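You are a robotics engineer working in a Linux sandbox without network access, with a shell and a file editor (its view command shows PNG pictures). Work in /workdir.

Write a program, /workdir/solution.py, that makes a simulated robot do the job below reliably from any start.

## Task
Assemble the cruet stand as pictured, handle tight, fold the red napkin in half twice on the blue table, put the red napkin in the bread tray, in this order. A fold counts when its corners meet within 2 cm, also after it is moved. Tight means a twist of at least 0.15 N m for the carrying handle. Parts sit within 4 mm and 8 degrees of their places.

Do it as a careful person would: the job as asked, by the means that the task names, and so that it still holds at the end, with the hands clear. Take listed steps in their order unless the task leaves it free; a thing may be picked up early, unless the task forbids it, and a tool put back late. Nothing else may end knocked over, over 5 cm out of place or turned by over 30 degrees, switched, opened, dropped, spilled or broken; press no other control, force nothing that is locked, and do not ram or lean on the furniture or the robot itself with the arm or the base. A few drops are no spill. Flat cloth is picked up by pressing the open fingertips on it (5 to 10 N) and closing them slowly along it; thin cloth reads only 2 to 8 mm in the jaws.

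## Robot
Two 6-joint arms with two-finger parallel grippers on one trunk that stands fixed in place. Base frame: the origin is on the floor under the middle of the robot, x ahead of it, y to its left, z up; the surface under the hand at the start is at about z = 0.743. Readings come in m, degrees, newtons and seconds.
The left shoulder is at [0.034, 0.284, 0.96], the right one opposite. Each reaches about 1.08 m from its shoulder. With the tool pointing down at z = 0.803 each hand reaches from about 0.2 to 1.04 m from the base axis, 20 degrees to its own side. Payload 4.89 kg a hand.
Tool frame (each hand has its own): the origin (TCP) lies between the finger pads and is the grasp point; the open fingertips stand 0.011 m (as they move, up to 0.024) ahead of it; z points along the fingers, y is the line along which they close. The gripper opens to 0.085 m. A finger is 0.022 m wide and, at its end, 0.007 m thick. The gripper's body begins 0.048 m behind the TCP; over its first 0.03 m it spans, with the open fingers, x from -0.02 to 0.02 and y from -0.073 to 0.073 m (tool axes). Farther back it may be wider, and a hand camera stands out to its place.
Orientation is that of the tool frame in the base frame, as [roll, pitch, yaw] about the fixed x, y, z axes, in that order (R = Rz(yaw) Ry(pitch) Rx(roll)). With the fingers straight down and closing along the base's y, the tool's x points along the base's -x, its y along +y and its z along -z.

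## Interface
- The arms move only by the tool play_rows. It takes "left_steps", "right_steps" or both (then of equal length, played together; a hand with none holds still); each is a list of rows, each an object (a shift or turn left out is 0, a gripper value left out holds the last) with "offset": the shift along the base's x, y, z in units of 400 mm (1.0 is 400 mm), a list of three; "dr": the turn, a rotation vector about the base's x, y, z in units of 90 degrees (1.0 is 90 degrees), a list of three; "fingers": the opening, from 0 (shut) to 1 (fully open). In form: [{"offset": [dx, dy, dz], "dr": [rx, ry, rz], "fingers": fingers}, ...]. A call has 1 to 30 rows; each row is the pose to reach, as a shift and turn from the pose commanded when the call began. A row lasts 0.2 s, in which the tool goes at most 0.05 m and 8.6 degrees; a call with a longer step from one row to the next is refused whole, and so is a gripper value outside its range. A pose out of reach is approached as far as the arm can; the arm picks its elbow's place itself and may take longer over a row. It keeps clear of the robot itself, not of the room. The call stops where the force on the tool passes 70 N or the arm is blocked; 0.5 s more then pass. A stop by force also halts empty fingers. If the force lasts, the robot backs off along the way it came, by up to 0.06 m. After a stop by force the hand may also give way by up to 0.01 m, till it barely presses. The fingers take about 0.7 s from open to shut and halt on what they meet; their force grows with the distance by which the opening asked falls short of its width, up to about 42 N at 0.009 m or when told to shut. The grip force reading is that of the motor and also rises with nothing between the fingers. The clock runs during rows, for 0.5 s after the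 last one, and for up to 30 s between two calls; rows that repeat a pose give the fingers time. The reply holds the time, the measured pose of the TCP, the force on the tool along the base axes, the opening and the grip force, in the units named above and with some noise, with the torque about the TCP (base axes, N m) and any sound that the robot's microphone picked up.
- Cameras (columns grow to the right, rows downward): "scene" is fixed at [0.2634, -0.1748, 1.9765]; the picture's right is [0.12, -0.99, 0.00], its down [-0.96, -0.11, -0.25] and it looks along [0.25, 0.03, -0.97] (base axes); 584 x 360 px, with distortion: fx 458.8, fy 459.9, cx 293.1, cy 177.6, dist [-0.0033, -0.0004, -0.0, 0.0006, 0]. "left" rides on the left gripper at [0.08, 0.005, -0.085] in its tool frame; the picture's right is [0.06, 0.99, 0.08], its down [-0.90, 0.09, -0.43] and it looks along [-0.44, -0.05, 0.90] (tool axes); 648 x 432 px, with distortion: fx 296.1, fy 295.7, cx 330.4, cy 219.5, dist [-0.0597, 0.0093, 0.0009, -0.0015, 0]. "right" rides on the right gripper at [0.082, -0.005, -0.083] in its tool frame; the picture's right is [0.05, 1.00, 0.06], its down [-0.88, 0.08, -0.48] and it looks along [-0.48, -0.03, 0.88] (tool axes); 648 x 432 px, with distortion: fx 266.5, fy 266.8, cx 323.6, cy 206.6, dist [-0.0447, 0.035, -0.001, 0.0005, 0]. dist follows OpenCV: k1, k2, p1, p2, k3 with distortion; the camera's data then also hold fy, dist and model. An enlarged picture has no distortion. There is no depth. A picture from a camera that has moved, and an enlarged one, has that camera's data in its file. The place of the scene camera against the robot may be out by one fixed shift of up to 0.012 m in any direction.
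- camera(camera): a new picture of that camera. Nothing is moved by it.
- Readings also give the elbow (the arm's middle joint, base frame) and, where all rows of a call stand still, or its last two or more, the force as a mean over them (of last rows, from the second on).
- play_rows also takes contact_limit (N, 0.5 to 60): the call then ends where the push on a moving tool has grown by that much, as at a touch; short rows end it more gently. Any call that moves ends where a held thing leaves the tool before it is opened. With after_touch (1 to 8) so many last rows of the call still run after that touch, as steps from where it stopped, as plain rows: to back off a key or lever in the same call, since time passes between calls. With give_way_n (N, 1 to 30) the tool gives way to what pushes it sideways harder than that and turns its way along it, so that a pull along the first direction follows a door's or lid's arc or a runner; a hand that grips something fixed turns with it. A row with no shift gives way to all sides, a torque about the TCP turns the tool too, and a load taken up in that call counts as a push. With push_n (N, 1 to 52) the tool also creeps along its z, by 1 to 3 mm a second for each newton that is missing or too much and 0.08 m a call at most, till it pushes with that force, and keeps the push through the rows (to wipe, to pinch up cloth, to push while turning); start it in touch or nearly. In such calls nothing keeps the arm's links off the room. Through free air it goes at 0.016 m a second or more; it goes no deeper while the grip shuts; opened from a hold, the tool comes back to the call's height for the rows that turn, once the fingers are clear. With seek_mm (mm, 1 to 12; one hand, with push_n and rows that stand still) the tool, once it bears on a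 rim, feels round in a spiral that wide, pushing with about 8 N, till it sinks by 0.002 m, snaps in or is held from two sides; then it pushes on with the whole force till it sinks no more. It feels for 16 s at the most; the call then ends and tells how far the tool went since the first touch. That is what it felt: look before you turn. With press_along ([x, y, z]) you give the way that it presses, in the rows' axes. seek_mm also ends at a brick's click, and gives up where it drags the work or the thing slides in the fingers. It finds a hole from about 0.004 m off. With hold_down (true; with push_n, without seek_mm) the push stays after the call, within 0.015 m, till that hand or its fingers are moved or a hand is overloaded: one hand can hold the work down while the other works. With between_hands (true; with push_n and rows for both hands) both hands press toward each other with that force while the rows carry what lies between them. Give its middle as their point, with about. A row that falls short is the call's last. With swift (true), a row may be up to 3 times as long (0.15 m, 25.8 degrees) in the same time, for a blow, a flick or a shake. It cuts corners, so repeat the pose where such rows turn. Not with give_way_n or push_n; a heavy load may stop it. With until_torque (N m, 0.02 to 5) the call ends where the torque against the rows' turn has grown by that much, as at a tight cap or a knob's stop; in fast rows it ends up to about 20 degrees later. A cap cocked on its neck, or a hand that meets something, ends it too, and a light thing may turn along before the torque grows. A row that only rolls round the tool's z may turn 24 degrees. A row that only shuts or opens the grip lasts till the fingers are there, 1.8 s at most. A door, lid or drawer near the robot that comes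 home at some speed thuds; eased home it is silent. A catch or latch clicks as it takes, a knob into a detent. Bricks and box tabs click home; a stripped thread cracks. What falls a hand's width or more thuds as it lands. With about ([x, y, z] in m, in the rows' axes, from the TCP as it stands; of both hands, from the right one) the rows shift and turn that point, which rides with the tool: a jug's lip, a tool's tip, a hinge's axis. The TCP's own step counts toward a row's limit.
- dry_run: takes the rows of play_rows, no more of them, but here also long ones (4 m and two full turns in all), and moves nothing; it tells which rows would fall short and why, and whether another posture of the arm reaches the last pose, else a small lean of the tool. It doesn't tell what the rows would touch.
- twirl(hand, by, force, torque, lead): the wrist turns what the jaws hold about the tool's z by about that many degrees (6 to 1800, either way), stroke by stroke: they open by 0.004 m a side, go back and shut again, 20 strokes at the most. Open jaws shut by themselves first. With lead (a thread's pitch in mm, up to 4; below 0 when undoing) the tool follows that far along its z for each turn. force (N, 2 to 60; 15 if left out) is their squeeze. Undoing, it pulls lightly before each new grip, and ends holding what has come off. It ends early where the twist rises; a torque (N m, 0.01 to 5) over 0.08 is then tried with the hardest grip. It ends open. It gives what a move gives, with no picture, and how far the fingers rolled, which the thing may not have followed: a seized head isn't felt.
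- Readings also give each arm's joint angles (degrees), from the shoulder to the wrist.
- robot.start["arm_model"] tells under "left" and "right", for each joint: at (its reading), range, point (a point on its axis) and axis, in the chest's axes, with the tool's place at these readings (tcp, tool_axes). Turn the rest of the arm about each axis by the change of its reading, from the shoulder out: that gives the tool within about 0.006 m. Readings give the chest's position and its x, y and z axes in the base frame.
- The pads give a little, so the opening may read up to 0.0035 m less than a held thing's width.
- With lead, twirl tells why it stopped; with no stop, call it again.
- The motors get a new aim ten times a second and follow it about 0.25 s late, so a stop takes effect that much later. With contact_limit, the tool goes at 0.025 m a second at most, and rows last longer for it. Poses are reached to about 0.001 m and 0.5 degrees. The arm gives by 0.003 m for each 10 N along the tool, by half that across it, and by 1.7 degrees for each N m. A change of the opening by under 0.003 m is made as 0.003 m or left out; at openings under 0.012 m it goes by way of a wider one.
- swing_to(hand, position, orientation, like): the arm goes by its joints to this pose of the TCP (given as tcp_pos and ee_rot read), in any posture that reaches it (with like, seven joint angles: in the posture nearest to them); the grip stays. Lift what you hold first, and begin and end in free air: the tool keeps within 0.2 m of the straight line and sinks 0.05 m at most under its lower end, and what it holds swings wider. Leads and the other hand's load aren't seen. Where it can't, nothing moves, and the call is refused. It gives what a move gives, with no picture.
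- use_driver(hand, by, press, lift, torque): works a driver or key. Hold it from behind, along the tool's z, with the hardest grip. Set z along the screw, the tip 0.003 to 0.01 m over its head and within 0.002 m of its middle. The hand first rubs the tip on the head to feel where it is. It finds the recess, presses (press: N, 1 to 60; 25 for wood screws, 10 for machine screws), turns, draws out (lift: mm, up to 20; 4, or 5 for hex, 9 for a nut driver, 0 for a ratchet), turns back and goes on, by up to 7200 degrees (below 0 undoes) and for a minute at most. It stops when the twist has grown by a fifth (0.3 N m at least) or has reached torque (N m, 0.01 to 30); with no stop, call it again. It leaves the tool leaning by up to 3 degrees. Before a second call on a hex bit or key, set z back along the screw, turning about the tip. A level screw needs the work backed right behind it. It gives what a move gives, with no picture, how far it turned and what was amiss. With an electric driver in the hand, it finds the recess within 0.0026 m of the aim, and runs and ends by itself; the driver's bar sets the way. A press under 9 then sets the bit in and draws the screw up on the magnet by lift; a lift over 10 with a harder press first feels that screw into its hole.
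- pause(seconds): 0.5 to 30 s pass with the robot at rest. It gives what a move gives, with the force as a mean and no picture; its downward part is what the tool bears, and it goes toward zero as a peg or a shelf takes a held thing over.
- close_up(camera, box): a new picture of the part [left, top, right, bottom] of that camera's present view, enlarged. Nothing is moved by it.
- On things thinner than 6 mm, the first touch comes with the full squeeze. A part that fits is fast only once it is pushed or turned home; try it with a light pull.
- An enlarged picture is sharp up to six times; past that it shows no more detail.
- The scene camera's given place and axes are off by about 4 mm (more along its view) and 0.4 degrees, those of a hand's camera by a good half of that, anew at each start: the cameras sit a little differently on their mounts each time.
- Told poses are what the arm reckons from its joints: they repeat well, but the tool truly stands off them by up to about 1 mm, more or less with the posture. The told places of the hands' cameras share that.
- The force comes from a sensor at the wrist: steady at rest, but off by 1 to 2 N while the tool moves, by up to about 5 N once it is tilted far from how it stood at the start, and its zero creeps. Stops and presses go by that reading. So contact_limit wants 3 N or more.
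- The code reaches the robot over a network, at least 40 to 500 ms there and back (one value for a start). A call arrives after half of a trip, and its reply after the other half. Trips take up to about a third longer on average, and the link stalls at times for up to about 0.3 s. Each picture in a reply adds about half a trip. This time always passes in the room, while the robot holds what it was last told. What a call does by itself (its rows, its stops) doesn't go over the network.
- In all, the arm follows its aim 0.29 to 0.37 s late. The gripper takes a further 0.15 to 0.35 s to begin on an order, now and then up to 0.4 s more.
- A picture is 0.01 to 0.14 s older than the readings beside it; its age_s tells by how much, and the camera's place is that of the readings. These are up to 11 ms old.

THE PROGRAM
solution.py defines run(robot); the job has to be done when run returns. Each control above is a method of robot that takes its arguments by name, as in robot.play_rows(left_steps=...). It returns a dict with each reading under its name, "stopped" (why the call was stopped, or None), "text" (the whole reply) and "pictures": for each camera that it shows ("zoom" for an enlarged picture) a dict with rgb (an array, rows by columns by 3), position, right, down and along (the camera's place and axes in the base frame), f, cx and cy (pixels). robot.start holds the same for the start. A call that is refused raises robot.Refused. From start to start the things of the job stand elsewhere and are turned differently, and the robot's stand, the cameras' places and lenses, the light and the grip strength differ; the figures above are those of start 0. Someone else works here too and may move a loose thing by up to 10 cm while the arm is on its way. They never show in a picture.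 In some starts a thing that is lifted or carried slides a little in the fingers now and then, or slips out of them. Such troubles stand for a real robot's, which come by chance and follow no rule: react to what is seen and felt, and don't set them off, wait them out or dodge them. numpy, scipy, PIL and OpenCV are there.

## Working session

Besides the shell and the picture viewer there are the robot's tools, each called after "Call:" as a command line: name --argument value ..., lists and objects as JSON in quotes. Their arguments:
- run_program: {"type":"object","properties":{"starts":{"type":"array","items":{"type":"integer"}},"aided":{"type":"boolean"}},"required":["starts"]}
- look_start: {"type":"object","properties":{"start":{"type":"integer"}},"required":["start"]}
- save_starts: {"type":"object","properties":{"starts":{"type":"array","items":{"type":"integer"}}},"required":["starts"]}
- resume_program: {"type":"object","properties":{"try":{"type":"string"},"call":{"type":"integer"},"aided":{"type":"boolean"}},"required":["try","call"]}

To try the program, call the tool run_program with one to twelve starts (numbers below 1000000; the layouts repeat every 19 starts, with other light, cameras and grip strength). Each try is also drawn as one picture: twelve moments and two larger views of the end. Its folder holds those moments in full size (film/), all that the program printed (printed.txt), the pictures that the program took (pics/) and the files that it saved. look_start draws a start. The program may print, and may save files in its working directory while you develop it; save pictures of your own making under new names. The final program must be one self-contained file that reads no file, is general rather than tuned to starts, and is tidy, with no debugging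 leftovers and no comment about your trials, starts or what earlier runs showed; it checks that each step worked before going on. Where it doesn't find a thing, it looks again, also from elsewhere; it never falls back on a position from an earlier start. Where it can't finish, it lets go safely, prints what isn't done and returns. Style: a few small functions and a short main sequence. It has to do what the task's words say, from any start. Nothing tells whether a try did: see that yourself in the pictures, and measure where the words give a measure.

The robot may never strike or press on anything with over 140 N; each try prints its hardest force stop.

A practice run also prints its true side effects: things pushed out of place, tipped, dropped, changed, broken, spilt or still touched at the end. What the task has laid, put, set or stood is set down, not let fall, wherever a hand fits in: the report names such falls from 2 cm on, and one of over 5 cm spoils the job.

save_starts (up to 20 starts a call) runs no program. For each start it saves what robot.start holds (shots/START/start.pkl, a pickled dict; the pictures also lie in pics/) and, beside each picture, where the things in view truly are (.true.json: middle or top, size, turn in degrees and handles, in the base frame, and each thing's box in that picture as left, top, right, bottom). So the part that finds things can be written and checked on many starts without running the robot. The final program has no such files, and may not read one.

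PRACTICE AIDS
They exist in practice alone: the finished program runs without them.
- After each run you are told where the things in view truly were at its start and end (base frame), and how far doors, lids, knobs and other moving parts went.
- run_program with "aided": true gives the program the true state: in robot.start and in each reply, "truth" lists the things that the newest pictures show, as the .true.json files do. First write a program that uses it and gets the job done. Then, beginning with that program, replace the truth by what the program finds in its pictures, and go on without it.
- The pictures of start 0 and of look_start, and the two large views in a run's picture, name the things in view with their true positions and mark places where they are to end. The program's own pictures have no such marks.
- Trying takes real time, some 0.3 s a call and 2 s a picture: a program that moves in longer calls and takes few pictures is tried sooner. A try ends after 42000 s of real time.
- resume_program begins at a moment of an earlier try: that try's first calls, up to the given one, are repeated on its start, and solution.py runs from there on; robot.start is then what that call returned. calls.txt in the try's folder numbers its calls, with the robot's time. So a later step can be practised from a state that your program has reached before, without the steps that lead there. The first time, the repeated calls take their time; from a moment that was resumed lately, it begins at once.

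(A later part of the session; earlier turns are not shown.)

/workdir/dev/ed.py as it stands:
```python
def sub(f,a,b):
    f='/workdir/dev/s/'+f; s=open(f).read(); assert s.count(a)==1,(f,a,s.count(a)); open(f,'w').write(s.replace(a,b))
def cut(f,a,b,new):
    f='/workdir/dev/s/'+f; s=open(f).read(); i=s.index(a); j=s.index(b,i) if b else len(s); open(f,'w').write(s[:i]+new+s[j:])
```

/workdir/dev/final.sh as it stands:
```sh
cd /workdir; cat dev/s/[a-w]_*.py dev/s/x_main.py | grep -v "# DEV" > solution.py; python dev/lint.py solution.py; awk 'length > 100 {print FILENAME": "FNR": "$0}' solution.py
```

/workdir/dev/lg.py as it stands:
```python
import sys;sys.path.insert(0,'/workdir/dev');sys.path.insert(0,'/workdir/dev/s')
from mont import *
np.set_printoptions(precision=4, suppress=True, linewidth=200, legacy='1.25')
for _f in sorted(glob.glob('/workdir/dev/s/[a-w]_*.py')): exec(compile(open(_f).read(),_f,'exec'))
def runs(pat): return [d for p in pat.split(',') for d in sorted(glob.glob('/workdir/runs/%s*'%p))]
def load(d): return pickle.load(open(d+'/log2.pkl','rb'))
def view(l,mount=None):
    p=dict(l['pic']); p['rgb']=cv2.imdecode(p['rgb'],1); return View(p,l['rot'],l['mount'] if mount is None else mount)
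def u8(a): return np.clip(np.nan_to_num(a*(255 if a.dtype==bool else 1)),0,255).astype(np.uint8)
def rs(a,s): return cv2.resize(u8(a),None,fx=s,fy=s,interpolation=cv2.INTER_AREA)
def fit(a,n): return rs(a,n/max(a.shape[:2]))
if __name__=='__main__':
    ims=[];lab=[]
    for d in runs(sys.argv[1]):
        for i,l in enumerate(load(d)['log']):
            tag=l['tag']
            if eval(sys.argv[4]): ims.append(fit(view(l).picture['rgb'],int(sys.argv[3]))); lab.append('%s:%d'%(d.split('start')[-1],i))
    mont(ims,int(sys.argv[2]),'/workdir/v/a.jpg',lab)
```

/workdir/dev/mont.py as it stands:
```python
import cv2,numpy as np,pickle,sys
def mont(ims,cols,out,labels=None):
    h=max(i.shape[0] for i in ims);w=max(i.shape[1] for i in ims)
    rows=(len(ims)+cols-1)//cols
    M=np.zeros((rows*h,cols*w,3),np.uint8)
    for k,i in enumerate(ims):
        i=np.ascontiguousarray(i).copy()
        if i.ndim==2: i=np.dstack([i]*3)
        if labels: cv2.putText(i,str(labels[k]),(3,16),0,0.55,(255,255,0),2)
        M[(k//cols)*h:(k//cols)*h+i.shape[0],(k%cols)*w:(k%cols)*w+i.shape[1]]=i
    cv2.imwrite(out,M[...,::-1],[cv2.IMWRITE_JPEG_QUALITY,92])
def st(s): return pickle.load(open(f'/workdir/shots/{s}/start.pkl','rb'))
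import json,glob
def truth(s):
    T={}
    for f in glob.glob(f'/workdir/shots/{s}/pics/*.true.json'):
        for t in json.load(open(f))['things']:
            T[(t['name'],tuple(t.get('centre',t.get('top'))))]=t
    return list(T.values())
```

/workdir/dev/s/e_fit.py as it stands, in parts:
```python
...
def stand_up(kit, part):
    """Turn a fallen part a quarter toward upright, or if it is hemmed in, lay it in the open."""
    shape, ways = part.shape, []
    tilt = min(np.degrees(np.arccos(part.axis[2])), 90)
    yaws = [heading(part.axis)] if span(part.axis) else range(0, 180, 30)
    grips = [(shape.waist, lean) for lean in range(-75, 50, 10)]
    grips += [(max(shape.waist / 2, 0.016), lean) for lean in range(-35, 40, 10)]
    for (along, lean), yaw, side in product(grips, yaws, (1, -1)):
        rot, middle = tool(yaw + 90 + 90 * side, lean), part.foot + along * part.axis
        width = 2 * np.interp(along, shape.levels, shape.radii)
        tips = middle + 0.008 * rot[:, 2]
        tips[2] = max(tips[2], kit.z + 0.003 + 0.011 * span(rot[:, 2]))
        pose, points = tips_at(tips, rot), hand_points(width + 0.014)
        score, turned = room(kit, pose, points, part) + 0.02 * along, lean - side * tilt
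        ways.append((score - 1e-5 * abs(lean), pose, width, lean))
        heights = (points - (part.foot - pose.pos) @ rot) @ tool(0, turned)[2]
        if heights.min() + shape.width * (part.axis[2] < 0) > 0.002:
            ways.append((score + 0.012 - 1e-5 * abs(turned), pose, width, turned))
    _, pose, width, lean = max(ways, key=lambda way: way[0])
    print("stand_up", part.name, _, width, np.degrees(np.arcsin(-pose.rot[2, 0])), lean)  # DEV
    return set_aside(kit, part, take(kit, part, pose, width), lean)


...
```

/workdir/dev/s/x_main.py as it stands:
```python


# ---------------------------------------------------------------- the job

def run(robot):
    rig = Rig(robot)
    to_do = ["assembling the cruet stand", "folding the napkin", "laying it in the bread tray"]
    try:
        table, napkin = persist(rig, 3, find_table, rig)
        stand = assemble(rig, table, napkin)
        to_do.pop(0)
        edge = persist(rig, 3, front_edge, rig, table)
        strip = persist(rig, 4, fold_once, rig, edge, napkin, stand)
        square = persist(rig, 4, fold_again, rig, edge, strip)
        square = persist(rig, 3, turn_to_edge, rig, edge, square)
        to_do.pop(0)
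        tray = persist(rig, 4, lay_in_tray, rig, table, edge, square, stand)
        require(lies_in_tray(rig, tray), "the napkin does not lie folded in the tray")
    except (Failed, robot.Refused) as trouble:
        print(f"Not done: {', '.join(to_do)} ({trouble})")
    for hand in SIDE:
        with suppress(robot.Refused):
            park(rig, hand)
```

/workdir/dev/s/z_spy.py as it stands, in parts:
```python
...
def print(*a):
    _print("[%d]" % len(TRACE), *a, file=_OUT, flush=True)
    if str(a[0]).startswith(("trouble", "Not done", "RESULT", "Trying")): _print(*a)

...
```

Call:
resume_program --try "055_start1913" --call 208 --aided true

```text
start 1913: the program ran to its end; ended at 612 s after 127 calls; force stops 0; side effects: none; picture: runs/061_start1913/film.png
truly, at the start (base frame, m): cruet stand middle [0.808, 0.219, 0.758], turned -96.0 degrees; oil cruet middle [0.629, 0.276, 0.787], turned -94.0 degrees; vinegar cruet middle [0.649, 0.361, 0.787], turned 73.0 degrees; salt pot middle [0.822, 0.354, 0.765], turned -68.0 degrees; paprika pot middle [0.51, 0.164, 0.765], turned -99.0 degrees; cork stopper middle [0.576, 0.225, 0.75], turned -53.0 degrees; cork stopper middle [0.617, 0.439, 0.75], turned -132.0 degrees; carrying handle middle [0.793, 0.418, 0.803], turned -97.0 degrees; red napkin middle [0.679, -0.047, 0.739], its own corners [[0.536, 0.141, 0.739], [0.494, -0.18, 0.739], [0.814, -0.228, 0.739], [0.855, 0.093, 0.739]], 100% lying open; blue table top [0.776, -0.018, 0.738], turned -94.0 degrees; bread tray inside top [0.607, -0.363, 0.744], turned -75.0 degrees; bread tray middle [0.607, -0.363, 0.752], turned -75.0 degrees; fig jar middle [0.573, 0.687, 0.803], turned 166.0 degrees; red tape gun middle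 [0.768, 0.646, 0.767], turned 24.0 degrees; cruet leaflet middle [0.995, 0.248, 0.871], turned -94.0 degrees
truly, at the end (base frame, m): cruet stand middle [0.808, 0.221, 0.758], turned -95.0 degrees; oil cruet middle [0.844, 0.263, 0.799], turned -95.0 degrees; vinegar cruet middle [0.837, 0.174, 0.799], turned 74.0 degrees; salt pot middle [0.774, 0.269, 0.777], turned -68.0 degrees; paprika pot middle [0.767, 0.181, 0.777], turned -99.0 degrees; cork stopper middle [0.844, 0.263, 0.848], turned -54.0 degrees; cork stopper middle [0.837, 0.174, 0.848], turned -67.0 degrees; carrying handle middle [0.808, 0.221, 0.829], turned -55.0 degrees; red napkin middle [0.679, -0.047, 0.739], its own corners [[0.536, 0.141, 0.739], [0.494, -0.18, 0.739], [0.814, -0.228, 0.739], [0.855, 0.093, 0.739]], 100% lying open; blue table top [0.776, -0.018, 0.738], turned -94.0 degrees; bread tray inside top [0.607, -0.363, 0.744], turned -75.0 degrees; cruet leaflet middle [0.995, 0.248, 0.871], turned -94.0 degrees; bread tray middle [0.607, -0.363, 0.752], turned -75.0 degrees
truly, parts that move: brown carton right bottom flap turns from 90 (shut) to 0 (open) degrees: -0 at the start, -0 to -0 on the way, -0 at the end; brown carton back wall turns from 90 (shut) to 0 (open) degrees: 178 at the start, 178 to 178 on the way, 178 at the end
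Trying again: the cork slipped out of the fingers
Trying again: the way to the cork is blocked
```

```bash
cd /workdir/dev; cut -c1-170 ../runs/061_start1913/out.txt; cat > t30.py <<'E'
from lg import *
T=load(runs(sys.argv[1])[0])['trace']; last=None
for i,t in enumerate(T):
    c=[(x['centre'],x['tilt']) for x in t['truth'].get('cork stopper',[]) if x['centre'][2]<0.84 or x['centre'][2]>0.86]
    s=t['state']
    if c!=last or s.get('stopped'): print(i+1,t['who'].split('/')[-2:],c,s['left_tcp_pos'],np.round(s['left_ee_rot']).astype(int),s['left_gripper_width'],(s.get('stopped') or '')[:90])
    last=c
E
python t30.py 061
```

```text
[19] examine [0.5791 0.3135 0.738 ] cork [-10, -10, -10, 90]
[19] [('cork', array([0.5786, 0.3145, 0.7603]), array([-0., -0., -1.]))] Box(centre=array([0.8075, 0.2223, 0.7643]), yaw=-5.234340548480986, size=array([0.1347, 0.1632]))
[21] seated vinegar cruet vinegar cruet 0.9 [-0.0003 -0.001   0.    ]
[23] examine [0.5786 0.3145 0.738 ] cork [90]
[23] stand_up cork 0.02699425 0.0208575 -54.99999999999998 35
[30] Trying again: the cork slipped out of the fingers
[46] examine [0.6937 0.5461 0.738 ] cork [-10, 17, -10, 85]
[46] [('cork', array([0.694 , 0.5467, 0.7603]), array([-0., -0., -1.]))] Box(centre=array([0.8076, 0.2228, 0.7643]), yaw=-5.111026863016093, size=array([0.1345, 0.163 ]))
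[48] seated vinegar cruet vinegar cruet 0.9 [-0.0008 -0.0017  0.    ]
[50] examine [0.694  0.5467 0.738 ] cork [81]
[50] stand_up cork -0.014512734615706336 0.0208575 -75.0 -75
[53] Trying again: the way to the cork is blocked
[69] examine [0.6937 0.5461 0.738 ] cork [-10, 17, -10, 79]
[69] [('cork', array([0.694 , 0.5469, 0.7603]), array([-0., -0., -1.]))] Box(centre=array([0.8076, 0.2228, 0.7643]), yaw=-5.193452808343906, size=array([0.1346, 0.1632]))
[71] seated vinegar cruet vinegar cruet 0.9 [-0.0009 -0.0014  0.    ]
[73] examine [0.694  0.5469 0.738 ] cork [83]
[73] stand_up cork -0.01602377346273411 0.0208575 5.000000000000002 5
[85] examine [0.6502 0.3547 0.738 ] cork [83]
[85] stand_up cork 0.02699425 0.0208575 -54.99999999999998 35
[98] examine [0.6458 0.3381 0.738 ] cork [-10, 80]
[98] stand_up cork 0.02714425 0.0208575 -54.99999999999998 20.0
[110] examine [0.6502 0.3547 0.738 ] cork [90]
[110] ('cork', 0, -20, -20, array([0.015]), 0.015)
[114] carry 0.16935
[118] short [0.0001 0.0001 0.003 ] [-0.1, 0.2, 1.0]
[119] pushed [0.0006 0.0001 0.0028] [-0.6, 0.3, 6.1] 
[126] cork 0.0005148759742946707 snap
1 ['resumed'] [([0.579, 0.312, 0.75], 180)] [0.6192, 0.1487, 0.9893] [180 -15 180] 0.0 
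27 ['take', 'grip'] [([0.579, 0.314, 0.75], 180)] [0.5918, 0.3142, 0.7639] [-180  -55 -180] 0.0206 
28 ['rise', 'play'] [([0.579, 0.314, 0.974], 180)] [0.5919, 0.3143, 0.9881] [-180  -55 -180] 0.0206 
29 ['set_aside', 'play'] [([0.693, 0.522, 0.753], 116)] [0.6515, 0.3583, 0.8013] [180  35  75] 0.0095 stopped in row 27 (left hand): the held thing left the tool; the commanded pose is now the
30 ['rise', 'play'] [([0.695, 0.544, 0.75], 180)] [0.6511, 0.3584, 0.9636] [180  35  75] 0.0 
51 ['take', 'play'] [([0.695, 0.544, 0.75], 180)] [0.704, 0.532, 0.9413] [159 -61 118] 0.0347 stopped in row 16 (left hand): the arm was blocked (arm near the robot's body); the comman
77 ['take', 'grip'] [([0.694, 0.544, 0.75], 180)] [0.694, 0.545, 0.7657] [-180    5  -90] 0.0206 
78 ['rise', 'play'] [([0.694, 0.544, 0.973], 180)] [0.6936, 0.5451, 0.9882] [-180    5  -90] 0.0206 
79 ['set_aside', 'play'] [([0.648, 0.354, 0.768], 180)] [0.6487, 0.3545, 0.7831] [-180    5  180] 0.0206 
80 ['set_aside', 'play'] [([0.648, 0.354, 0.75], 180)] [0.6484, 0.3545, 0.7654] [-180    5  180] 0.0206 stopped in row 8 (left hand): the force on the tool changed by as much as was asked; the c
89 ['take', 'grip'] [([0.648, 0.356, 0.75], 180)] [0.6608, 0.3565, 0.7644] [-180  -55 -180] 0.0206 
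90 ['rise', 'play'] [([0.647, 0.356, 0.974], 180)] [0.6605, 0.3563, 0.9883] [-180  -55 -180] 0.0206 
91 ['set_aside', 'play'] [([0.649, 0.345, 0.788], 90)] [0.6518, 0.3588, 0.8013] [180  35  75] 0.0206 
92 ['set_aside', 'play'] [([0.648, 0.345, 0.751], 90)] [0.6516, 0.3585, 0.7642] [180  35  75] 0.0206 stopped in row 15 (left hand): the force on the tool changed by as much as was asked; the 
93 ['release', 'grip'] [([0.647, 0.343, 0.749], 92)] [0.6519, 0.3586, 0.7643] [180  35  75] 0.0329 
102 ['take', 'grip'] [([0.645, 0.344, 0.749], 92)] [0.6411, 0.3289, 0.7636] [179 -55  74] 0.0213 
103 ['rise', 'play'] [([0.646, 0.344, 0.974], 92)] [0.6416, 0.3291, 0.9882] [180 -55  74] 0.0213 
104 ['set_aside', 'play'] [([0.649, 0.355, 0.794], 17)] [0.639, 0.3547, 0.8123] [180  20 180] 0.0213 
105 ['set_aside', 'play'] [([0.649, 0.355, 0.751], 18)] [0.6391, 0.3552, 0.7695] [-180   20 -180] 0.0213 stopped in row 17 (left hand): the force on the tool changed by as much as was asked; the 
106 ['release', 'grip'] [([0.645, 0.354, 0.75], 0)] [0.639, 0.3552, 0.7695] [-180   20 -180] 0.0333 
114 ['take', 'grip'] [([0.645, 0.355, 0.75], 0)] [0.6441, 0.3557, 0.7766] [-180    0  160] 0.0206 
115 ['carry', 'play'] [([0.837, 0.175, 0.918], 1)] [0.8356, 0.1748, 0.9453] [180   0 160] 0.0203 
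116 ['carry', 'play'] [([0.837, 0.173, 0.878], 0)] [0.8356, 0.1736, 0.9057] [-180    0  160] 0.0203 
117 ['insert', 'play'] [([0.836, 0.174, 0.862], 0)] [0.8353, 0.1748, 0.8896] [-180    0  160] 0.0203 
118 ['insert', 'play'] [] [0.8356, 0.1748, 0.8768] [-180    0  160] 0.0203 stopped in row 5 (left hand): the force on the tool changed by as much as was asked; the c
```

```bash
cd /workdir/dev; cat > e1.py <<'E'
from ed import *
sub('e_fit.py',"ways.append((score - 1e-5 * abs(lean), pose, width, lean))","ways.append((score - 1e-4 * abs(lean), pose, width, lean))")
E
python e1.py; cd ..; sh dev/final.sh; cp solution.py dev/final_062.py
```

```text
undefined hand in top
undefined side in top
unused: [] lines 1261
```

Call:
run_program --starts '[3800,3801,3802,3803,3804,3805,3806,3807,3808,3809,3810,3811]'

```text
start 3800: the program ran to its end; ended at 606 s after 277 calls; force stops 0; side effects: none; picture: runs/062_start3800/film.png
truly, at the start (base frame, m): cruet stand middle [0.725, 0.13, 0.761], turned -89.0 degrees; oil cruet middle [0.518, 0.238, 0.79], turned -88.0 degrees; vinegar cruet middle [0.522, 0.064, 0.79], turned -60.0 degrees; salt pot middle [0.473, 0.335, 0.769], turned -161.0 degrees; paprika pot middle [0.745, 0.257, 0.769], turned -8.0 degrees; cork stopper middle [0.603, 0.098, 0.754], turned -31.0 degrees; cork stopper middle [0.55, 0.143, 0.754], turned 101.0 degrees; carrying handle middle [0.686, 0.255, 0.805], turned -67.0 degrees; red napkin middle [0.599, -0.171, 0.743], its own corners [[0.443, 0.006, 0.744], [0.425, -0.316, 0.744], [0.747, -0.342, 0.744], [0.765, -0.019, 0.744]], 100% lying open; blue table top [0.711, -0.152, 0.743], turned -93.0 degrees; bread tray inside top [0.647, -0.499, 0.748], turned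 -109.0 degrees; bread tray middle [0.647, -0.499, 0.756], turned -109.0 degrees; red tape gun middle [0.634, 0.469, 0.772], turned 8.0 degrees; cruet leaflet middle [0.928, 0.116, 0.874], turned -93.0 degrees
truly, at the end (base frame, m): cruet stand middle [0.725, 0.13, 0.761], turned -89.0 degrees; oil cruet middle [0.756, 0.174, 0.801], turned -89.0 degrees; vinegar cruet middle [0.757, 0.089, 0.801], turned -60.0 degrees; salt pot middle [0.688, 0.173, 0.78], turned -160.0 degrees; paprika pot middle [0.691, 0.087, 0.78], turned 32.0 degrees; cork stopper middle [0.757, 0.089, 0.849], turned -30.0 degrees; cork stopper middle [0.756, 0.174, 0.849], turned 101.0 degrees; carrying handle middle [0.725, 0.13, 0.831], turned 38.0 degrees; red napkin middle [0.642, -0.498, 0.753], its own corners [[0.738, -0.453, 0.751], [0.734, -0.45, 0.751], [0.74, -0.451, 0.749], [0.74, -0.459, 0.749]], 28% lying open; blue table top [0.711, -0.152, 0.743], turned -93.0 degrees; bread tray inside top [0.647, -0.499, 0.748], turned -109.0 degrees; red tape gun middle [0.634, 0.469, 0.772], turned 8.0 degrees; bread tray middle [0.647, -0.499, 0.756], turned -109.0 degrees; tumbler middle [0.793, 0.557, 0.789], turned -8.0 degrees
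truly, parts that move: brown carton right bottom flap turns from 90 (shut) to 0 (open) degrees: -0 at the start, -0 to -0 on the way, -0 at the end; brown carton back bottom flap turns from 90 (shut) to 0 (open) degrees: 0 at the start, 0 to 0 on the way, 0 at the end; brown carton right wall turns from 90 (shut) to 0 (open) degrees: 2 at the start, 2 to 2 on the way, 2 at the end; brown carton right top flap turns from 90 (shut) to 0 (open) degrees: -0 at the start, -0 to -0 on the way, -0 at the end

start 3801: the program ran to its end; ended at 597 s after 279 calls; force stops 0; side effects: none; picture: runs/062_start3801/film.png
truly, at the start (base frame, m): cruet stand middle [0.857, 0.208, 0.753], turned -96.0 degrees; oil cruet middle [0.894, 0.345, 0.782], turned 122.0 degrees; vinegar cruet middle [0.723, 0.259, 0.782], turned 52.0 degrees; salt pot middle [0.661, 0.138, 0.761], turned 50.0 degrees; paprika pot middle [0.645, 0.358, 0.761], turned -146.0 degrees; cork stopper middle [0.733, 0.132, 0.746], turned 115.0 degrees; cork stopper middle [0.585, 0.222, 0.746], turned -66.0 degrees; carrying handle middle [0.817, 0.378, 0.798], turned -111.0 degrees; red napkin middle [0.766, -0.105, 0.735], its own corners [[0.603, 0.066, 0.735], [0.597, -0.256, 0.735], [0.92, -0.269, 0.735], [0.926, 0.054, 0.735]], 100% lying open; blue table top [0.85, -0.074, 0.735], turned -92.0 degrees; bread tray inside top [0.709, -0.395, 0.74], turned -107.0 degrees; red tape gun middle [0.727, 0.619, 0.764], turned 23.0 degrees; tumbler middle [0.885, 0.543, 0.781], turned -119.0 degrees; bread tray middle [0.709, -0.395, 0.747], turned -107.0 degrees
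truly, at the end (base frame, m): cruet stand middle [0.855, 0.207, 0.753], turned -96.0 degrees; oil cruet middle [0.891, 0.248, 0.794], turned 122.0 degrees; vinegar cruet middle [0.883, 0.161, 0.794], turned 52.0 degrees; salt pot middle [0.824, 0.254, 0.773], turned 50.0 degrees; paprika pot middle [0.815, 0.169, 0.773], turned -146.0 degrees; cork stopper middle [0.883, 0.161, 0.841], turned 115.0 degrees; cork stopper middle [0.891, 0.248, 0.841], turned -70.0 degrees; carrying handle middle [0.855, 0.207, 0.823], turned -60.0 degrees; red napkin middle [0.702, -0.395, 0.743], its own corners [[0.796, -0.354, 0.743], [0.796, -0.352, 0.742], [0.797, -0.35, 0.741], [0.797, -0.353, 0.74]], 26% lying open; blue table top [0.85, -0.074, 0.735], turned -92.0 degrees; bread tray inside top [0.709, -0.395, 0.74], turned -107.0 degrees; bread tray middle [0.709, -0.395, 0.747], turned -107.0 degrees; red tape gun middle [0.727, 0.619, 0.764], turned 23.0 degrees
truly, parts that move: brown carton right top flap turns from 90 (shut) to 0 (open) degrees: -0 at the start, -0 to -0 on the way, -0 at the end

start 3802: the program ran to its end; ended at 581 s after 275 calls; force stops 0; side effects: none; picture: runs/062_start3802/film.png
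truly, at the start (base frame, m): cruet stand middle [0.687, 0.37, 0.769], turned -83.0 degrees; oil cruet middle [0.705, 0.52, 0.798], turned 128.0 degrees; vinegar cruet middle [0.489, 0.51, 0.798], turned 34.0 degrees; salt pot middle [0.565, 0.426, 0.776], turned -132.0 degrees; paprika pot middle [0.548, 0.283, 0.776], turned 109.0 degrees; cork stopper middle [0.488, 0.265, 0.761], turned 48.0 degrees; cork stopper middle [0.562, 0.523, 0.761], turned 104.0 degrees; carrying handle middle [0.631, 0.531, 0.814], turned -127.0 degrees; red napkin middle [0.599, 0.043, 0.75], its own corners [[0.414, 0.189, 0.75], [0.454, -0.131, 0.75], [0.775, -0.097, 0.75], [0.735, 0.223, 0.75]], 100% lying open; blue table top [0.686, 0.08, 0.749], turned -87.0 degrees; bread tray inside top [0.628, -0.26, 0.754], turned -73.0 degrees; cruet leaflet middle [0.873, 0.37, 0.881], turned -87.0 degrees; red tape gun middle [0.525, 0.778, 0.778], turned -19.0 degrees; bread tray middle [0.628, -0.26, 0.762], turned -73.0 degrees
truly, at the end (base frame, m): cruet stand middle [0.687, 0.37, 0.769], turned -82.0 degrees; oil cruet middle [0.714, 0.419, 0.81], turned 128.0 degrees; vinegar cruet middle [0.725, 0.33, 0.81], turned 34.0 degrees; salt pot middle [0.643, 0.409, 0.789], turned -132.0 degrees; paprika pot middle [0.656, 0.32, 0.789], turned 109.0 degrees; cork stopper middle [0.725, 0.33, 0.86], turned 105.0 degrees; carrying handle middle [0.687, 0.37, 0.841], turned -32.0 degrees; red napkin middle [0.624, -0.266, 0.76], its own corners [[0.675, -0.173, 0.757], [0.668, -0.173, 0.757], [0.669, -0.167, 0.756], [0.668, -0.168, 0.755]], 27% lying open; blue table top [0.686, 0.08, 0.749], turned -87.0 degrees; bread tray inside top [0.628, -0.26, 0.754], turned -73.0 degrees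; bread tray middle [0.628, -0.26, 0.762], turned -73.0 degrees; red tape gun middle [0.525, 0.778, 0.778], turned -19.0 degrees

start 3803: the program ran to its end; ended at 840 s after 370 calls; force stops 0; side effects: none; picture: runs/062_start3803/film.png
truly, at the start (base frame, m): cruet stand middle [0.766, 0.242, 0.765], turned -93.0 degrees; oil cruet middle [0.637, 0.208, 0.795], turned -175.0 degrees; vinegar cruet middle [0.552, 0.315, 0.795], turned -93.0 degrees; salt pot middle [0.508, 0.183, 0.773], turned -155.0 degrees; paprika pot middle [0.619, 0.441, 0.773], turned -171.0 degrees; cork stopper middle [0.474, 0.315, 0.758], turned 163.0 degrees; cork stopper middle [0.543, 0.399, 0.758], turned 164.0 degrees; carrying handle middle [0.72, 0.397, 0.811], turned -141.0 degrees; red napkin middle [0.681, -0.067, 0.747], its own corners [[0.509, 0.095, 0.747], [0.521, -0.228, 0.747], [0.844, -0.222, 0.747], [0.832, 0.101, 0.747]], 100% lying open; blue table top [0.76, -0.032, 0.746], turned -89.0 degrees; bread tray inside top [0.745, -0.386, 0.751], turned -66.0 degrees; bread tray middle [0.745, -0.386, 0.758], turned -66.0 degrees; craft bottle middle [0.514, 0.587, 0.802], turned 176.0 degrees
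truly, at the end (base frame, m): cruet stand middle [0.768, 0.243, 0.765], turned -90.0 degrees; oil cruet middle [0.8, 0.289, 0.807], turned -175.0 degrees; vinegar cruet middle [0.801, 0.198, 0.807], turned -54.0 degrees; salt pot middle [0.73, 0.288, 0.785], turned -155.0 degrees; paprika pot middle [0.732, 0.198, 0.785], turned -171.0 degrees; cork stopper middle [0.8, 0.289, 0.856], turned 155.0 degrees; cork stopper middle [0.801, 0.198, 0.856], turned 164.0 degrees; carrying handle middle [0.768, 0.243, 0.837], turned 73.0 degrees; red napkin middle [0.741, -0.388, 0.755], its own corners [[0.781, -0.29, 0.754], [0.779, -0.291, 0.753], [0.784, -0.288, 0.752], [0.787, -0.293, 0.752]], 27% lying open; blue table top [0.76, -0.032, 0.746], turned -89.0 degrees; bread tray inside top [0.745, -0.386, 0.751], turned -66.0 degrees; craft bottle middle [0.514, 0.587, 0.802], turned 176.0 degrees; red tape gun middle [0.602, 0.654, 0.775], turned -26.0 degrees; bread tray middle [0.745, -0.386, 0.758], turned -66.0 degrees
truly, parts that move: brown carton right bottom flap turns from 90 (shut) to 0 (open) degrees: -0 at the start, -0 to -0 on the way, -0 at the end; brown carton right wall turns from 90 (shut) to 0 (open) degrees: 2 at the start, 2 to 2 on the way, 2 at the end
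Trying again: the handle slipped out of the fingers
Trying again: the vinegar cruet does not go home

start 3804: the program ran to its end; ended at 567 s after 283 calls; force stops 0; side effects: none; picture: runs/062_start3804/film.png
truly, at the start (base frame, m): cruet stand middle [0.763, 0.178, 0.757], turned -92.0 degrees; oil cruet middle [0.577, 0.238, 0.787], turned -179.0 degrees; vinegar cruet middle [0.549, 0.326, 0.787], turned 145.0 degrees; salt pot middle [0.645, 0.308, 0.765], turned -119.0 degrees; paprika pot middle [0.551, 0.104, 0.765], turned -127.0 degrees; cork stopper middle [0.656, 0.172, 0.749], turned -52.0 degrees; cork stopper middle [0.622, 0.103, 0.749], turned 15.0 degrees; carrying handle middle [0.834, 0.334, 0.804], turned -87.0 degrees; red napkin middle [0.659, -0.136, 0.737], its own corners [[0.499, 0.037, 0.737], [0.488, -0.285, 0.737], [0.811, -0.302, 0.737], [0.821, 0.021, 0.737]], 100% lying open; blue table top [0.747, -0.099, 0.737], turned -93.0 degrees; bread tray inside top [0.629, -0.435, 0.742], turned -106.0 degrees; cruet leaflet middle [0.963, 0.17, 0.872], turned -93.0 degrees; red tape gun middle [0.704, 0.512, 0.766], turned 23.0 degrees; bread tray middle [0.629, -0.435, 0.749], turned -106.0 degrees; tumbler middle [0.587, 0.599, 0.783], turned 125.0 degrees
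truly, at the end (base frame, m): cruet stand middle [0.765, 0.178, 0.757], turned -90.0 degrees; oil cruet middle [0.8, 0.224, 0.8], turned -179.0 degrees; vinegar cruet middle [0.798, 0.132, 0.8], turned 145.0 degrees; salt pot middle [0.727, 0.225, 0.777], turned -119.0 degrees; paprika pot middle [0.726, 0.133, 0.777], turned -127.0 degrees; cork stopper middle [0.8, 0.224, 0.851], turned -52.0 degrees; cork stopper middle [0.798, 0.132, 0.851], turned 15.0 degrees; carrying handle middle [0.765, 0.178, 0.832], turned 128.0 degrees; red napkin middle [0.624, -0.435, 0.748], its own corners [[0.716, -0.388, 0.745], [0.712, -0.386, 0.744], [0.721, -0.387, 0.742], [0.721, -0.398, 0.742]], 27% lying open; blue table top [0.747, -0.099, 0.737], turned -93.0 degrees; bread tray inside top [0.629, -0.435, 0.742], turned -106.0 degrees; tumbler middle [0.587, 0.599, 0.783], turned 125.0 degrees; bread tray middle [0.629, -0.435, 0.749], turned -106.0 degrees; red tape gun middle [0.704, 0.512, 0.766], turned 23.0 degrees
truly, parts that move: brown carton back top flap turns from 90 (shut) to 0 (open) degrees: 0 at the start, 0 to 0 on the way, 0 at the end; brown carton right top flap turns from 90 (shut) to 0 (open) degrees: -0 at the start, -0 to -0 on the way, -0 at the end

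start 3805: the program ran to its end; ended at 557 s after 278 calls; force stops 0; side effects: none; picture: runs/062_start3805/film.png
truly, at the start (base frame, m): cruet stand middle [0.75, 0.205, 0.767], turned -96.0 degrees; oil cruet middle [0.78, 0.426, 0.794], turned -137.0 degrees; vinegar cruet middle [0.63, 0.343, 0.794], turned 48.0 degrees; salt pot middle [0.553, 0.254, 0.774], turned -87.0 degrees; paprika pot middle [0.619, 0.266, 0.774], turned 90.0 degrees; cork stopper middle [0.628, 0.167, 0.76], turned 133.0 degrees; cork stopper middle [0.554, 0.151, 0.76], turned 64.0 degrees; carrying handle middle [0.73, 0.335, 0.808], turned -51.0 degrees; red napkin middle [0.632, -0.091, 0.75], its own corners [[0.447, 0.056, 0.75], [0.486, -0.265, 0.75], [0.808, -0.232, 0.75], [0.768, 0.089, 0.75]], 100% lying open; blue table top [0.746, -0.065, 0.749], turned -89.0 degrees; bread tray inside top [0.589, -0.397, 0.754], turned -87.0 degrees; bread tray middle [0.589, -0.397, 0.762], turned -87.0 degrees; red tape gun middle [0.617, 0.566, 0.778], turned 42.0 degrees
truly, at the end (base frame, m): cruet stand middle [0.75, 0.206, 0.767], turned -96.0 degrees; oil cruet middle [0.783, 0.244, 0.805], turned -137.0 degrees; vinegar cruet middle [0.775, 0.163, 0.805], turned 52.0 degrees; salt pot middle [0.72, 0.25, 0.785], turned -89.0 degrees; paprika pot middle [0.712, 0.169, 0.785], turned 90.0 degrees; cork stopper middle [0.775, 0.163, 0.849], turned 133.0 degrees; cork stopper middle [0.783, 0.244, 0.849], turned 64.0 degrees; carrying handle middle [0.75, 0.206, 0.832], turned -6.0 degrees; red napkin middle [0.584, -0.402, 0.758], its own corners [[0.654, -0.319, 0.758], [0.652, -0.32, 0.757], [0.654, -0.319, 0.756], [0.655, -0.324, 0.755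]], 27% lying open; blue table top [0.746, -0.065, 0.749], turned -89.0 degrees; bread tray inside top [0.589, -0.397, 0.754], turned -87.0 degrees; bread tray middle [0.589, -0.397, 0.762], turned -87.0 degrees; red tape gun middle [0.617, 0.566, 0.778], turned 42.0 degrees
truly, parts that move: brown carton right top flap turns from 90 (shut) to 0 (open) degrees: -0 at the start, -0 to -0 on the way, -0 at the end; brown carton back top flap turns from 90 (shut) to 0 (open) degrees: 0 at the start, 0 to 0 on the way, 0 at the end

start 3806: the program ran to its end; ended at 563 s after 283 calls; force stops 0; side effects: none; picture: runs/062_start3806/film.png
truly, at the start (base frame, m): cruet stand middle [0.8, 0.176, 0.758], turned -91.0 degrees; oil cruet middle [0.647, 0.33, 0.789], turned 44.0 degrees; vinegar cruet middle [0.603, 0.192, 0.789], turned 32.0 degrees; salt pot middle [0.828, 0.354, 0.766], turned -141.0 degrees; paprika pot middle [0.677, 0.079, 0.766], turned 166.0 degrees; cork stopper middle [0.743, 0.303, 0.75], turned 90.0 degrees; cork stopper middle [0.615, 0.259, 0.75], turned 99.0 degrees; carrying handle middle [0.684, 0.194, 0.806], turned -70.0 degrees; red napkin middle [0.723, -0.11, 0.738], its own corners [[0.56, 0.061, 0.738], [0.554, -0.262, 0.738], [0.877, -0.274, 0.738], [0.882, 0.049, 0.738]], 100% lying open; blue table top [0.807, -0.11, 0.738], turned -90.0 degrees; bread tray inside top [0.686, -0.439, 0.743], turned -91.0 degrees; red tape gun middle [0.66, 0.563, 0.767], turned 8.0 degrees; bread tray middle [0.686, -0.439, 0.751], turned -91.0 degrees
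truly, at the end (base frame, m): cruet stand middle [0.802, 0.178, 0.758], turned -94.0 degrees; oil cruet middle [0.839, 0.222, 0.802], turned 45.0 degrees; vinegar cruet middle [0.833, 0.13, 0.802], turned 32.0 degrees; salt pot middle [0.767, 0.229, 0.779], turned -142.0 degrees; paprika pot middle [0.76, 0.134, 0.779], turned 167.0 degrees; cork stopper middle [0.839, 0.222, 0.853], turned 99.0 degrees; carrying handle middle [0.802, 0.178, 0.834], turned -67.0 degrees; red napkin middle [0.679, -0.446, 0.746], its own corners [[0.758, -0.376, 0.746], [0.755, -0.373, 0.745], [0.752, -0.371, 0.744], [0.751, -0.372, 0.743]], 27% lying open; blue table top [0.807, -0.11, 0.738], turned -90.0 degrees; bread tray inside top [0.686, -0.439, 0.743], turned -91.0 degrees; bread tray middle [0.686, -0.439, 0.751], turned -91.0 degrees; red tape gun middle [0.66, 0.563, 0.767], turned 8.0 degrees
truly, parts that move: brown carton right bottom flap turns from 90 (shut) to 0 (open) degrees: -0 at the start, -0 to -0 on the way, -0 at the end; brown carton back bottom flap turns from 90 (shut) to 0 (open) degrees: 0 at the start, 0 to 0 on the way, 0 at the end; brown carton right wall turns from 90 (shut) to 0 (open) degrees: 2 at the start, 2 to 2 on the way, 2 at the end

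start 3807: the program ran to its end; ended at 598 s after 276 calls; force stops 0; side effects: none; picture: runs/062_start3807/film.png
truly, at the start (base frame, m): cruet stand middle [0.879, 0.213, 0.77], turned -95.0 degrees; oil cruet middle [0.639, 0.426, 0.802], turned 56.0 degrees; vinegar cruet middle [0.648, 0.195, 0.802], turned -62.0 degrees; salt pot middle [0.686, 0.3, 0.779], turned 144.0 degrees; paprika pot middle [0.71, 0.382, 0.779], turned 122.0 degrees; cork stopper middle [0.809, 0.386, 0.762], turned -115.0 degrees; cork stopper middle [0.77, 0.244, 0.762], turned 107.0 degrees; carrying handle middle [0.859, 0.344, 0.819], turned -97.0 degrees; red napkin middle [0.798, -0.083, 0.75], its own corners [[0.628, 0.081, 0.75], [0.635, -0.242, 0.75], [0.959, -0.241, 0.75], [0.951, 0.082, 0.75]], 100% lying open; blue table top [0.879, -0.045, 0.75], turned -91.0 degrees; bread tray inside top [0.845, -0.403, 0.755], turned -75.0 degrees
truly, at the end (base frame, m): cruet stand middle [0.879, 0.213, 0.77], turned -93.0 degrees; oil cruet middle [0.915, 0.258, 0.815], turned 57.0 degrees; vinegar cruet middle [0.912, 0.163, 0.815], turned -62.0 degrees; salt pot middle [0.841, 0.263, 0.792], turned 144.0 degrees; paprika pot middle [0.835, 0.168, 0.792], turned 121.0 degrees; cork stopper middle [0.915, 0.258, 0.867], turned -115.0 degrees; cork stopper middle [0.912, 0.163, 0.867], turned 97.0 degrees; carrying handle middle [0.879, 0.213, 0.847], turned 62.0 degrees; red napkin middle [0.841, -0.403, 0.76], its own corners [[0.896, -0.312, 0.758], [0.892, -0.313, 0.757], [0.897, -0.311, 0.756], [0.902, -0.317, 0.755]], 27% lying open; blue table top [0.879, -0.045, 0.75], turned -91.0 degrees; bread tray inside top [0.845, -0.403, 0.755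], turned -75.0 degrees

start 3808: the program ran to its end; ended at 554 s after 279 calls; force stops 0; side effects: none; picture: runs/062_start3808/film.png
truly, at the start (base frame, m): cruet stand middle [0.744, 0.331, 0.762], turned -98.0 degrees; oil cruet middle [0.513, 0.396, 0.789], turned 149.0 degrees; vinegar cruet middle [0.817, 0.512, 0.789], turned 54.0 degrees; salt pot middle [0.599, 0.421, 0.769], turned -115.0 degrees; paprika pot middle [0.484, 0.145, 0.769], turned 166.0 degrees; cork stopper middle [0.708, 0.224, 0.755], turned -158.0 degrees; cork stopper middle [0.651, 0.374, 0.755], turned -152.0 degrees; carrying handle middle [0.677, 0.483, 0.804], turned -117.0 degrees; red napkin middle [0.683, 0.025, 0.744], its own corners [[0.509, 0.185, 0.745], [0.525, -0.138, 0.745], [0.847, -0.129, 0.745], [0.832, 0.194, 0.745]], 100% lying open; blue table top [0.763, 0.064, 0.744], turned -90.0 degrees; bread tray inside top [0.662, -0.266, 0.749], turned -83.0 degrees; bread tray middle [0.662, -0.266, 0.757], turned -83.0 degrees; syrup bottle middle [0.5, 0.696, 0.81], turned -120.0 degrees; craft bottle middle [0.691, 0.698, 0.8], turned -38.0 degrees
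truly, at the end (base frame, m): cruet stand middle [0.745, 0.331, 0.762], turned -95.0 degrees; oil cruet middle [0.779, 0.37, 0.8], turned 150.0 degrees; vinegar cruet middle [0.771, 0.286, 0.8], turned 55.0 degrees; salt pot middle [0.714, 0.376, 0.78], turned -114.0 degrees; paprika pot middle [0.708, 0.292, 0.78], turned 166.0 degrees; cork stopper middle [0.771, 0.286, 0.846], turned -158.0 degrees; cork stopper middle [0.779, 0.37, 0.846], turned -143.0 degrees; carrying handle middle [0.745, 0.331, 0.828], turned -53.0 degrees; red napkin middle [0.659, -0.269, 0.753], its own corners [[0.719, -0.186, 0.753], [0.723, -0.188, 0.752], [0.725, -0.187, 0.751], [0.723, -0.192, 0.75]], 26% lying open; blue table top [0.763, 0.064, 0.744], turned -90.0 degrees; bread tray inside top [0.662, -0.266, 0.749], turned -83.0 degrees; syrup bottle middle [0.5, 0.696, 0.81], turned -120.0 degrees; bread tray middle [0.662, -0.266, 0.757], turned -83.0 degrees; craft bottle middle [0.691, 0.698, 0.8], turned -38.0 degrees

start 3809: the program ran to its end; ended at 1161 s after 572 calls; force stops 0; side effects: none; picture: runs/062_start3809/film.png
truly, at the start (base frame, m): cruet stand middle [0.83, 0.075, 0.75], turned -95.0 degrees; oil cruet middle [0.664, 0.243, 0.777], turned -141.0 degrees; vinegar cruet middle [0.879, 0.33, 0.777], turned 54.0 degrees; salt pot middle [0.653, 0.345, 0.757], turned 57.0 degrees; paprika pot middle [0.633, 0.146, 0.757], turned 168.0 degrees; cork stopper middle [0.581, 0.061, 0.743], turned 173.0 degrees; cork stopper middle [0.627, 0.057, 0.743], turned -141.0 degrees; carrying handle middle [0.785, 0.281, 0.791], turned -88.0 degrees; red napkin middle [0.743, -0.179, 0.732], its own corners [[0.583, -0.005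, 0.733], [0.571, -0.328, 0.733], [0.894, -0.346, 0.733], [0.906, -0.023, 0.733]], 100% lying open; blue table top [0.825, -0.15, 0.732], turned -93.0 degrees; bread tray inside top [0.755, -0.467, 0.737], turned -94.0 degrees; bread tray middle [0.755, -0.467, 0.745], turned -94.0 degrees; red tape gun middle [0.779, 0.474, 0.761], turned -4.0 degrees
truly, at the end (base frame, m): cruet stand middle [0.833, 0.075, 0.75], turned -95.0 degrees; oil cruet middle [0.865, 0.114, 0.788], turned -141.0 degrees; vinegar cruet middle [0.859, 0.032, 0.788], turned -106.0 degrees; salt pot middle [0.802, 0.12, 0.768], turned 37.0 degrees; paprika pot middle [0.796, 0.038, 0.768], turned 167.0 degrees; cork stopper middle [0.581, 0.061, 0.743], turned 173.0 degrees; cork stopper middle [0.627, 0.057, 0.743], turned -141.0 degrees; carrying handle middle [0.833, 0.075, 0.816], turned -146.0 degrees; red napkin middle [0.743, -0.179, 0.732], its own corners [[0.583, -0.005, 0.733], [0.571, -0.328, 0.733], [0.894, -0.346, 0.733], [0.906, -0.023, 0.733]], 100% lying open; blue table top [0.825, -0.15, 0.732], turned -93.0 degrees; bread tray inside top [0.755, -0.467, 0.737], turned -94.0 degrees; bread tray middle [0.755, -0.467, 0.745], turned -94.0 degrees
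truly, parts that move: brown carton right top flap turns from 90 (shut) to 0 (open) degrees: -0 at the start, -0 to -0 on the way, -0 at the end; brown carton right wall turns from 90 (shut) to 0 (open) degrees: 2 at the start, 2 to 2 on the way, 2 at the end; brown carton right bottom flap turns from 90 (shut) to 0 (open) degrees: -0 at the start, -0 to -0 on the way, -0 at the end
Trying again: the handle is not found
Trying again: the handle is not found
Trying again: the vinegar cruet does not go home
Trying again: the vinegar cruet does not go home
Trying again: the vinegar cruet does not go home
Trying again: the vinegar cruet does not go home
Trying again: the cork is not in the fingers
Trying again: the cork is not in the fingers
Trying again: the cork is not in the fingers
Trying again: the cork is not in the fingers
Trying again: the cork is not in the fingers
Not done: assembling the cruet stand, folding the napkin, laying it in the bread tray (the cork is not in the fingers)

start 3810: the program ran to its end; ended at 622 s after 281 calls; force stops 0; side effects: none; picture: runs/062_start3810/film.png
truly, at the start (base frame, m): cruet stand middle [0.787, 0.09, 0.765], turned -83.0 degrees; oil cruet middle [0.813, 0.236, 0.792], turned -108.0 degrees; vinegar cruet middle [0.586, 0.244, 0.792], turned -155.0 degrees; salt pot middle [0.575, 0.057, 0.772], turned -123.0 degrees; paprika pot middle [0.668, 0.27, 0.772], turned 120.0 degrees; cork stopper middle [0.699, 0.197, 0.758], turned 141.0 degrees; cork stopper middle [0.606, 0.289, 0.758], turned -169.0 degrees; carrying handle middle [0.855, 0.285, 0.808], turned -105.0 degrees; red napkin middle [0.64, -0.206, 0.748], its own corners [[0.492, -0.022, 0.748], [0.459, -0.343,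 0.748], [0.78, -0.383, 0.748], [0.813, -0.062, 0.748]], 100% lying open; blue table top [0.745, -0.177, 0.747], turned -95.0 degrees; bread tray inside top [0.689, -0.528, 0.752], turned -93.0 degrees; tumbler middle [0.635, 0.494, 0.793], turned -5.0 degrees; red tape gun middle [0.756, 0.45, 0.776], turned 57.0 degrees; bread tray middle [0.689, -0.528, 0.76], turned -93.0 degrees; cruet leaflet middle [0.973, 0.012, 0.882], turned -95.0 degrees
truly, at the end (base frame, m): cruet stand middle [0.787, 0.09, 0.765], turned -79.0 degrees; oil cruet middle [0.808, 0.137, 0.804], turned -108.0 degrees; vinegar cruet middle [0.825, 0.054, 0.804], turned -155.0 degrees; salt pot middle [0.744, 0.123, 0.784], turned -123.0 degrees; paprika pot middle [0.76, 0.042, 0.784], turned 120.0 degrees; cork stopper middle [0.825, 0.054, 0.85], turned 141.0 degrees; cork stopper middle [0.808, 0.137, 0.85], turned -169.0 degrees; carrying handle middle [0.787, 0.09, 0.832], turned 55.0 degrees; red napkin middle [0.683, -0.526, 0.757], its own corners [[0.763, -0.459, 0.755], [0.761, -0.458, 0.755], [0.768, -0.459, 0.753], [0.769, -0.465, 0.753]], 27% lying open; blue table top [0.745, -0.177, 0.747], turned -95.0 degrees; bread tray inside top [0.689, -0.528, 0.752], turned -93.0 degrees; tumbler middle [0.635, 0.494, 0.793], turned -5.0 degrees; bread tray middle [0.689, -0.528, 0.76], turned -93.0 degrees; red tape gun middle [0.756, 0.45, 0.776], turned 57.0 degrees
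truly, parts that move: brown carton right top flap turns from 90 (shut) to 0 (open) degrees: -0 at the start, -0 to -0 on the way, -0 at the end

start 3811: the program ran to its end; ended at 600 s after 315 calls; force stops 0; side effects: none; picture: runs/062_start3811/film.png
truly, at the start (base frame, m): cruet stand middle [0.721, 0.424, 0.764], turned -88.0 degrees; oil cruet middle [0.508, 0.482, 0.793], turned 85.0 degrees; vinegar cruet middle [0.551, 0.619, 0.793], turned 11.0 degrees; salt pot middle [0.761, 0.587, 0.772], turned -62.0 degrees; paprika pot middle [0.598, 0.397, 0.772], turned -116.0 degrees; cork stopper middle [0.604, 0.552, 0.757], turned 59.0 degrees; cork stopper middle [0.615, 0.276, 0.757], turned 59.0 degrees; carrying handle middle [0.585, 0.449, 0.809], turned -111.0 degrees; red napkin middle [0.649, 0.08, 0.746], its own corners [[0.489, 0.254, 0.746], [0.478, -0.069, 0.746], [0.8, -0.088, 0.746], [0.812, 0.235, 0.746]], 100% lying open; blue table top [0.751, 0.111, 0.745], turned -87.0 degrees; bread tray inside top [0.729, -0.218, 0.751], turned -92.0 degrees; bread tray middle [0.729, -0.218, 0.758], turned -92.0 degrees; fig jar middle [0.464, 0.801, 0.81], turned -114.0 degrees; red tape gun middle [0.601, 0.738, 0.774], turned 24.0 degrees
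truly, at the end (base frame, m): cruet stand middle [0.721, 0.424, 0.764], turned -85.0 degrees; oil cruet middle [0.748, 0.471, 0.805], turned 85.0 degrees; vinegar cruet middle [0.756, 0.384, 0.805], turned 11.0 degrees; salt pot middle [0.68, 0.465, 0.784], turned -65.0 degrees; paprika pot middle [0.688, 0.377, 0.784], turned -116.0 degrees; cork stopper middle [0.756, 0.384, 0.853], turned 59.0 degrees; cork stopper middle [0.748, 0.471, 0.853], turned 59.0 degrees; carrying handle middle [0.721, 0.424, 0.835], turned -122.0 degrees; red napkin middle [0.725, -0.22, 0.754], its own corners [[0.8, -0.148, 0.754], [0.799, -0.148, 0.753], [0.803, -0.146, 0.752], [0.801, -0.149, 0.751]], 27% lying open; blue table top [0.751, 0.111, 0.745], turned -87.0 degrees; bread tray inside top [0.729, -0.218, 0.751], turned -92.0 degrees; red tape gun middle [0.601, 0.738, 0.774], turned 24.0 degrees
Trying again: the salt pot is not in the fingers
```

```bash
cd /workdir/dev; ls ../runs/062_start3809/pics | grep png | head -48 | tr '\n' ' '; cat ../runs/062_start3809/pics/000_left.json; ls ../runs/062_start3802/film; cat > t25.py <<'E'
from lg import *
import os
d='/workdir/runs/062_start3809/pics/'
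n=sorted(f[:-4] for f in os.listdir(d) if f.endswith('png'))[13:37]
mont([fit(cv2.imread(d+k+'.png')[...,::-1],300) for k in n],6,'/workdir/v/a.jpg',n)
E
python t25.py
```

```text
000_left.png 000_right.png 000_scene.png 001_left.png 002_right.png 004_left.png 005_right.png 008_left.png 009_right.png 017_right.png 020_right.png 022_right.png 025_right.png 031_left.png 035_left.png 038_left.png 040_left.png 044_left.png 047_left.png 049_left.png 052_left.png 054_left.png 056_left.png 059_zoom.png 061_zoom.png 064_zoom.png 066_zoom.png 069_zoom.png 071_zoom.png 073_zoom.png 076_left.png 078_left.png 080_left.png 083_left.png 085_left.png 087_left.png 090_zoom.png 092_zoom.png 095_zoom.png 097_zoom.png 099_zoom.png 102_zoom.png 104_zoom.png 106_zoom.png 109_left.png 111_left.png 113_left.png 115_left.png {"position": [0.5549, 0.1676, 1.0796], "right": [0.0891, 0.9952, 0.0417], "down": [0.9171, -0.0983, 0.3863], "along": [0.3886, 0.0038, -0.9214], "f": 285.3, "cx": 328.8, "cy": 219.0, "fy": 286.1, "dist": [-0.0472, 0.0041, -0.0004, 0.0005, 0], "model": "radial", "age_s": 0.028}00_0s.png
01_31s.png
02_62s.png
03_90s.png
04_114s.png
05_149s.png
06_192s.png
07_239s.png
08_298s.png
09_389s.png
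10_486s.png
11_581s.png
```

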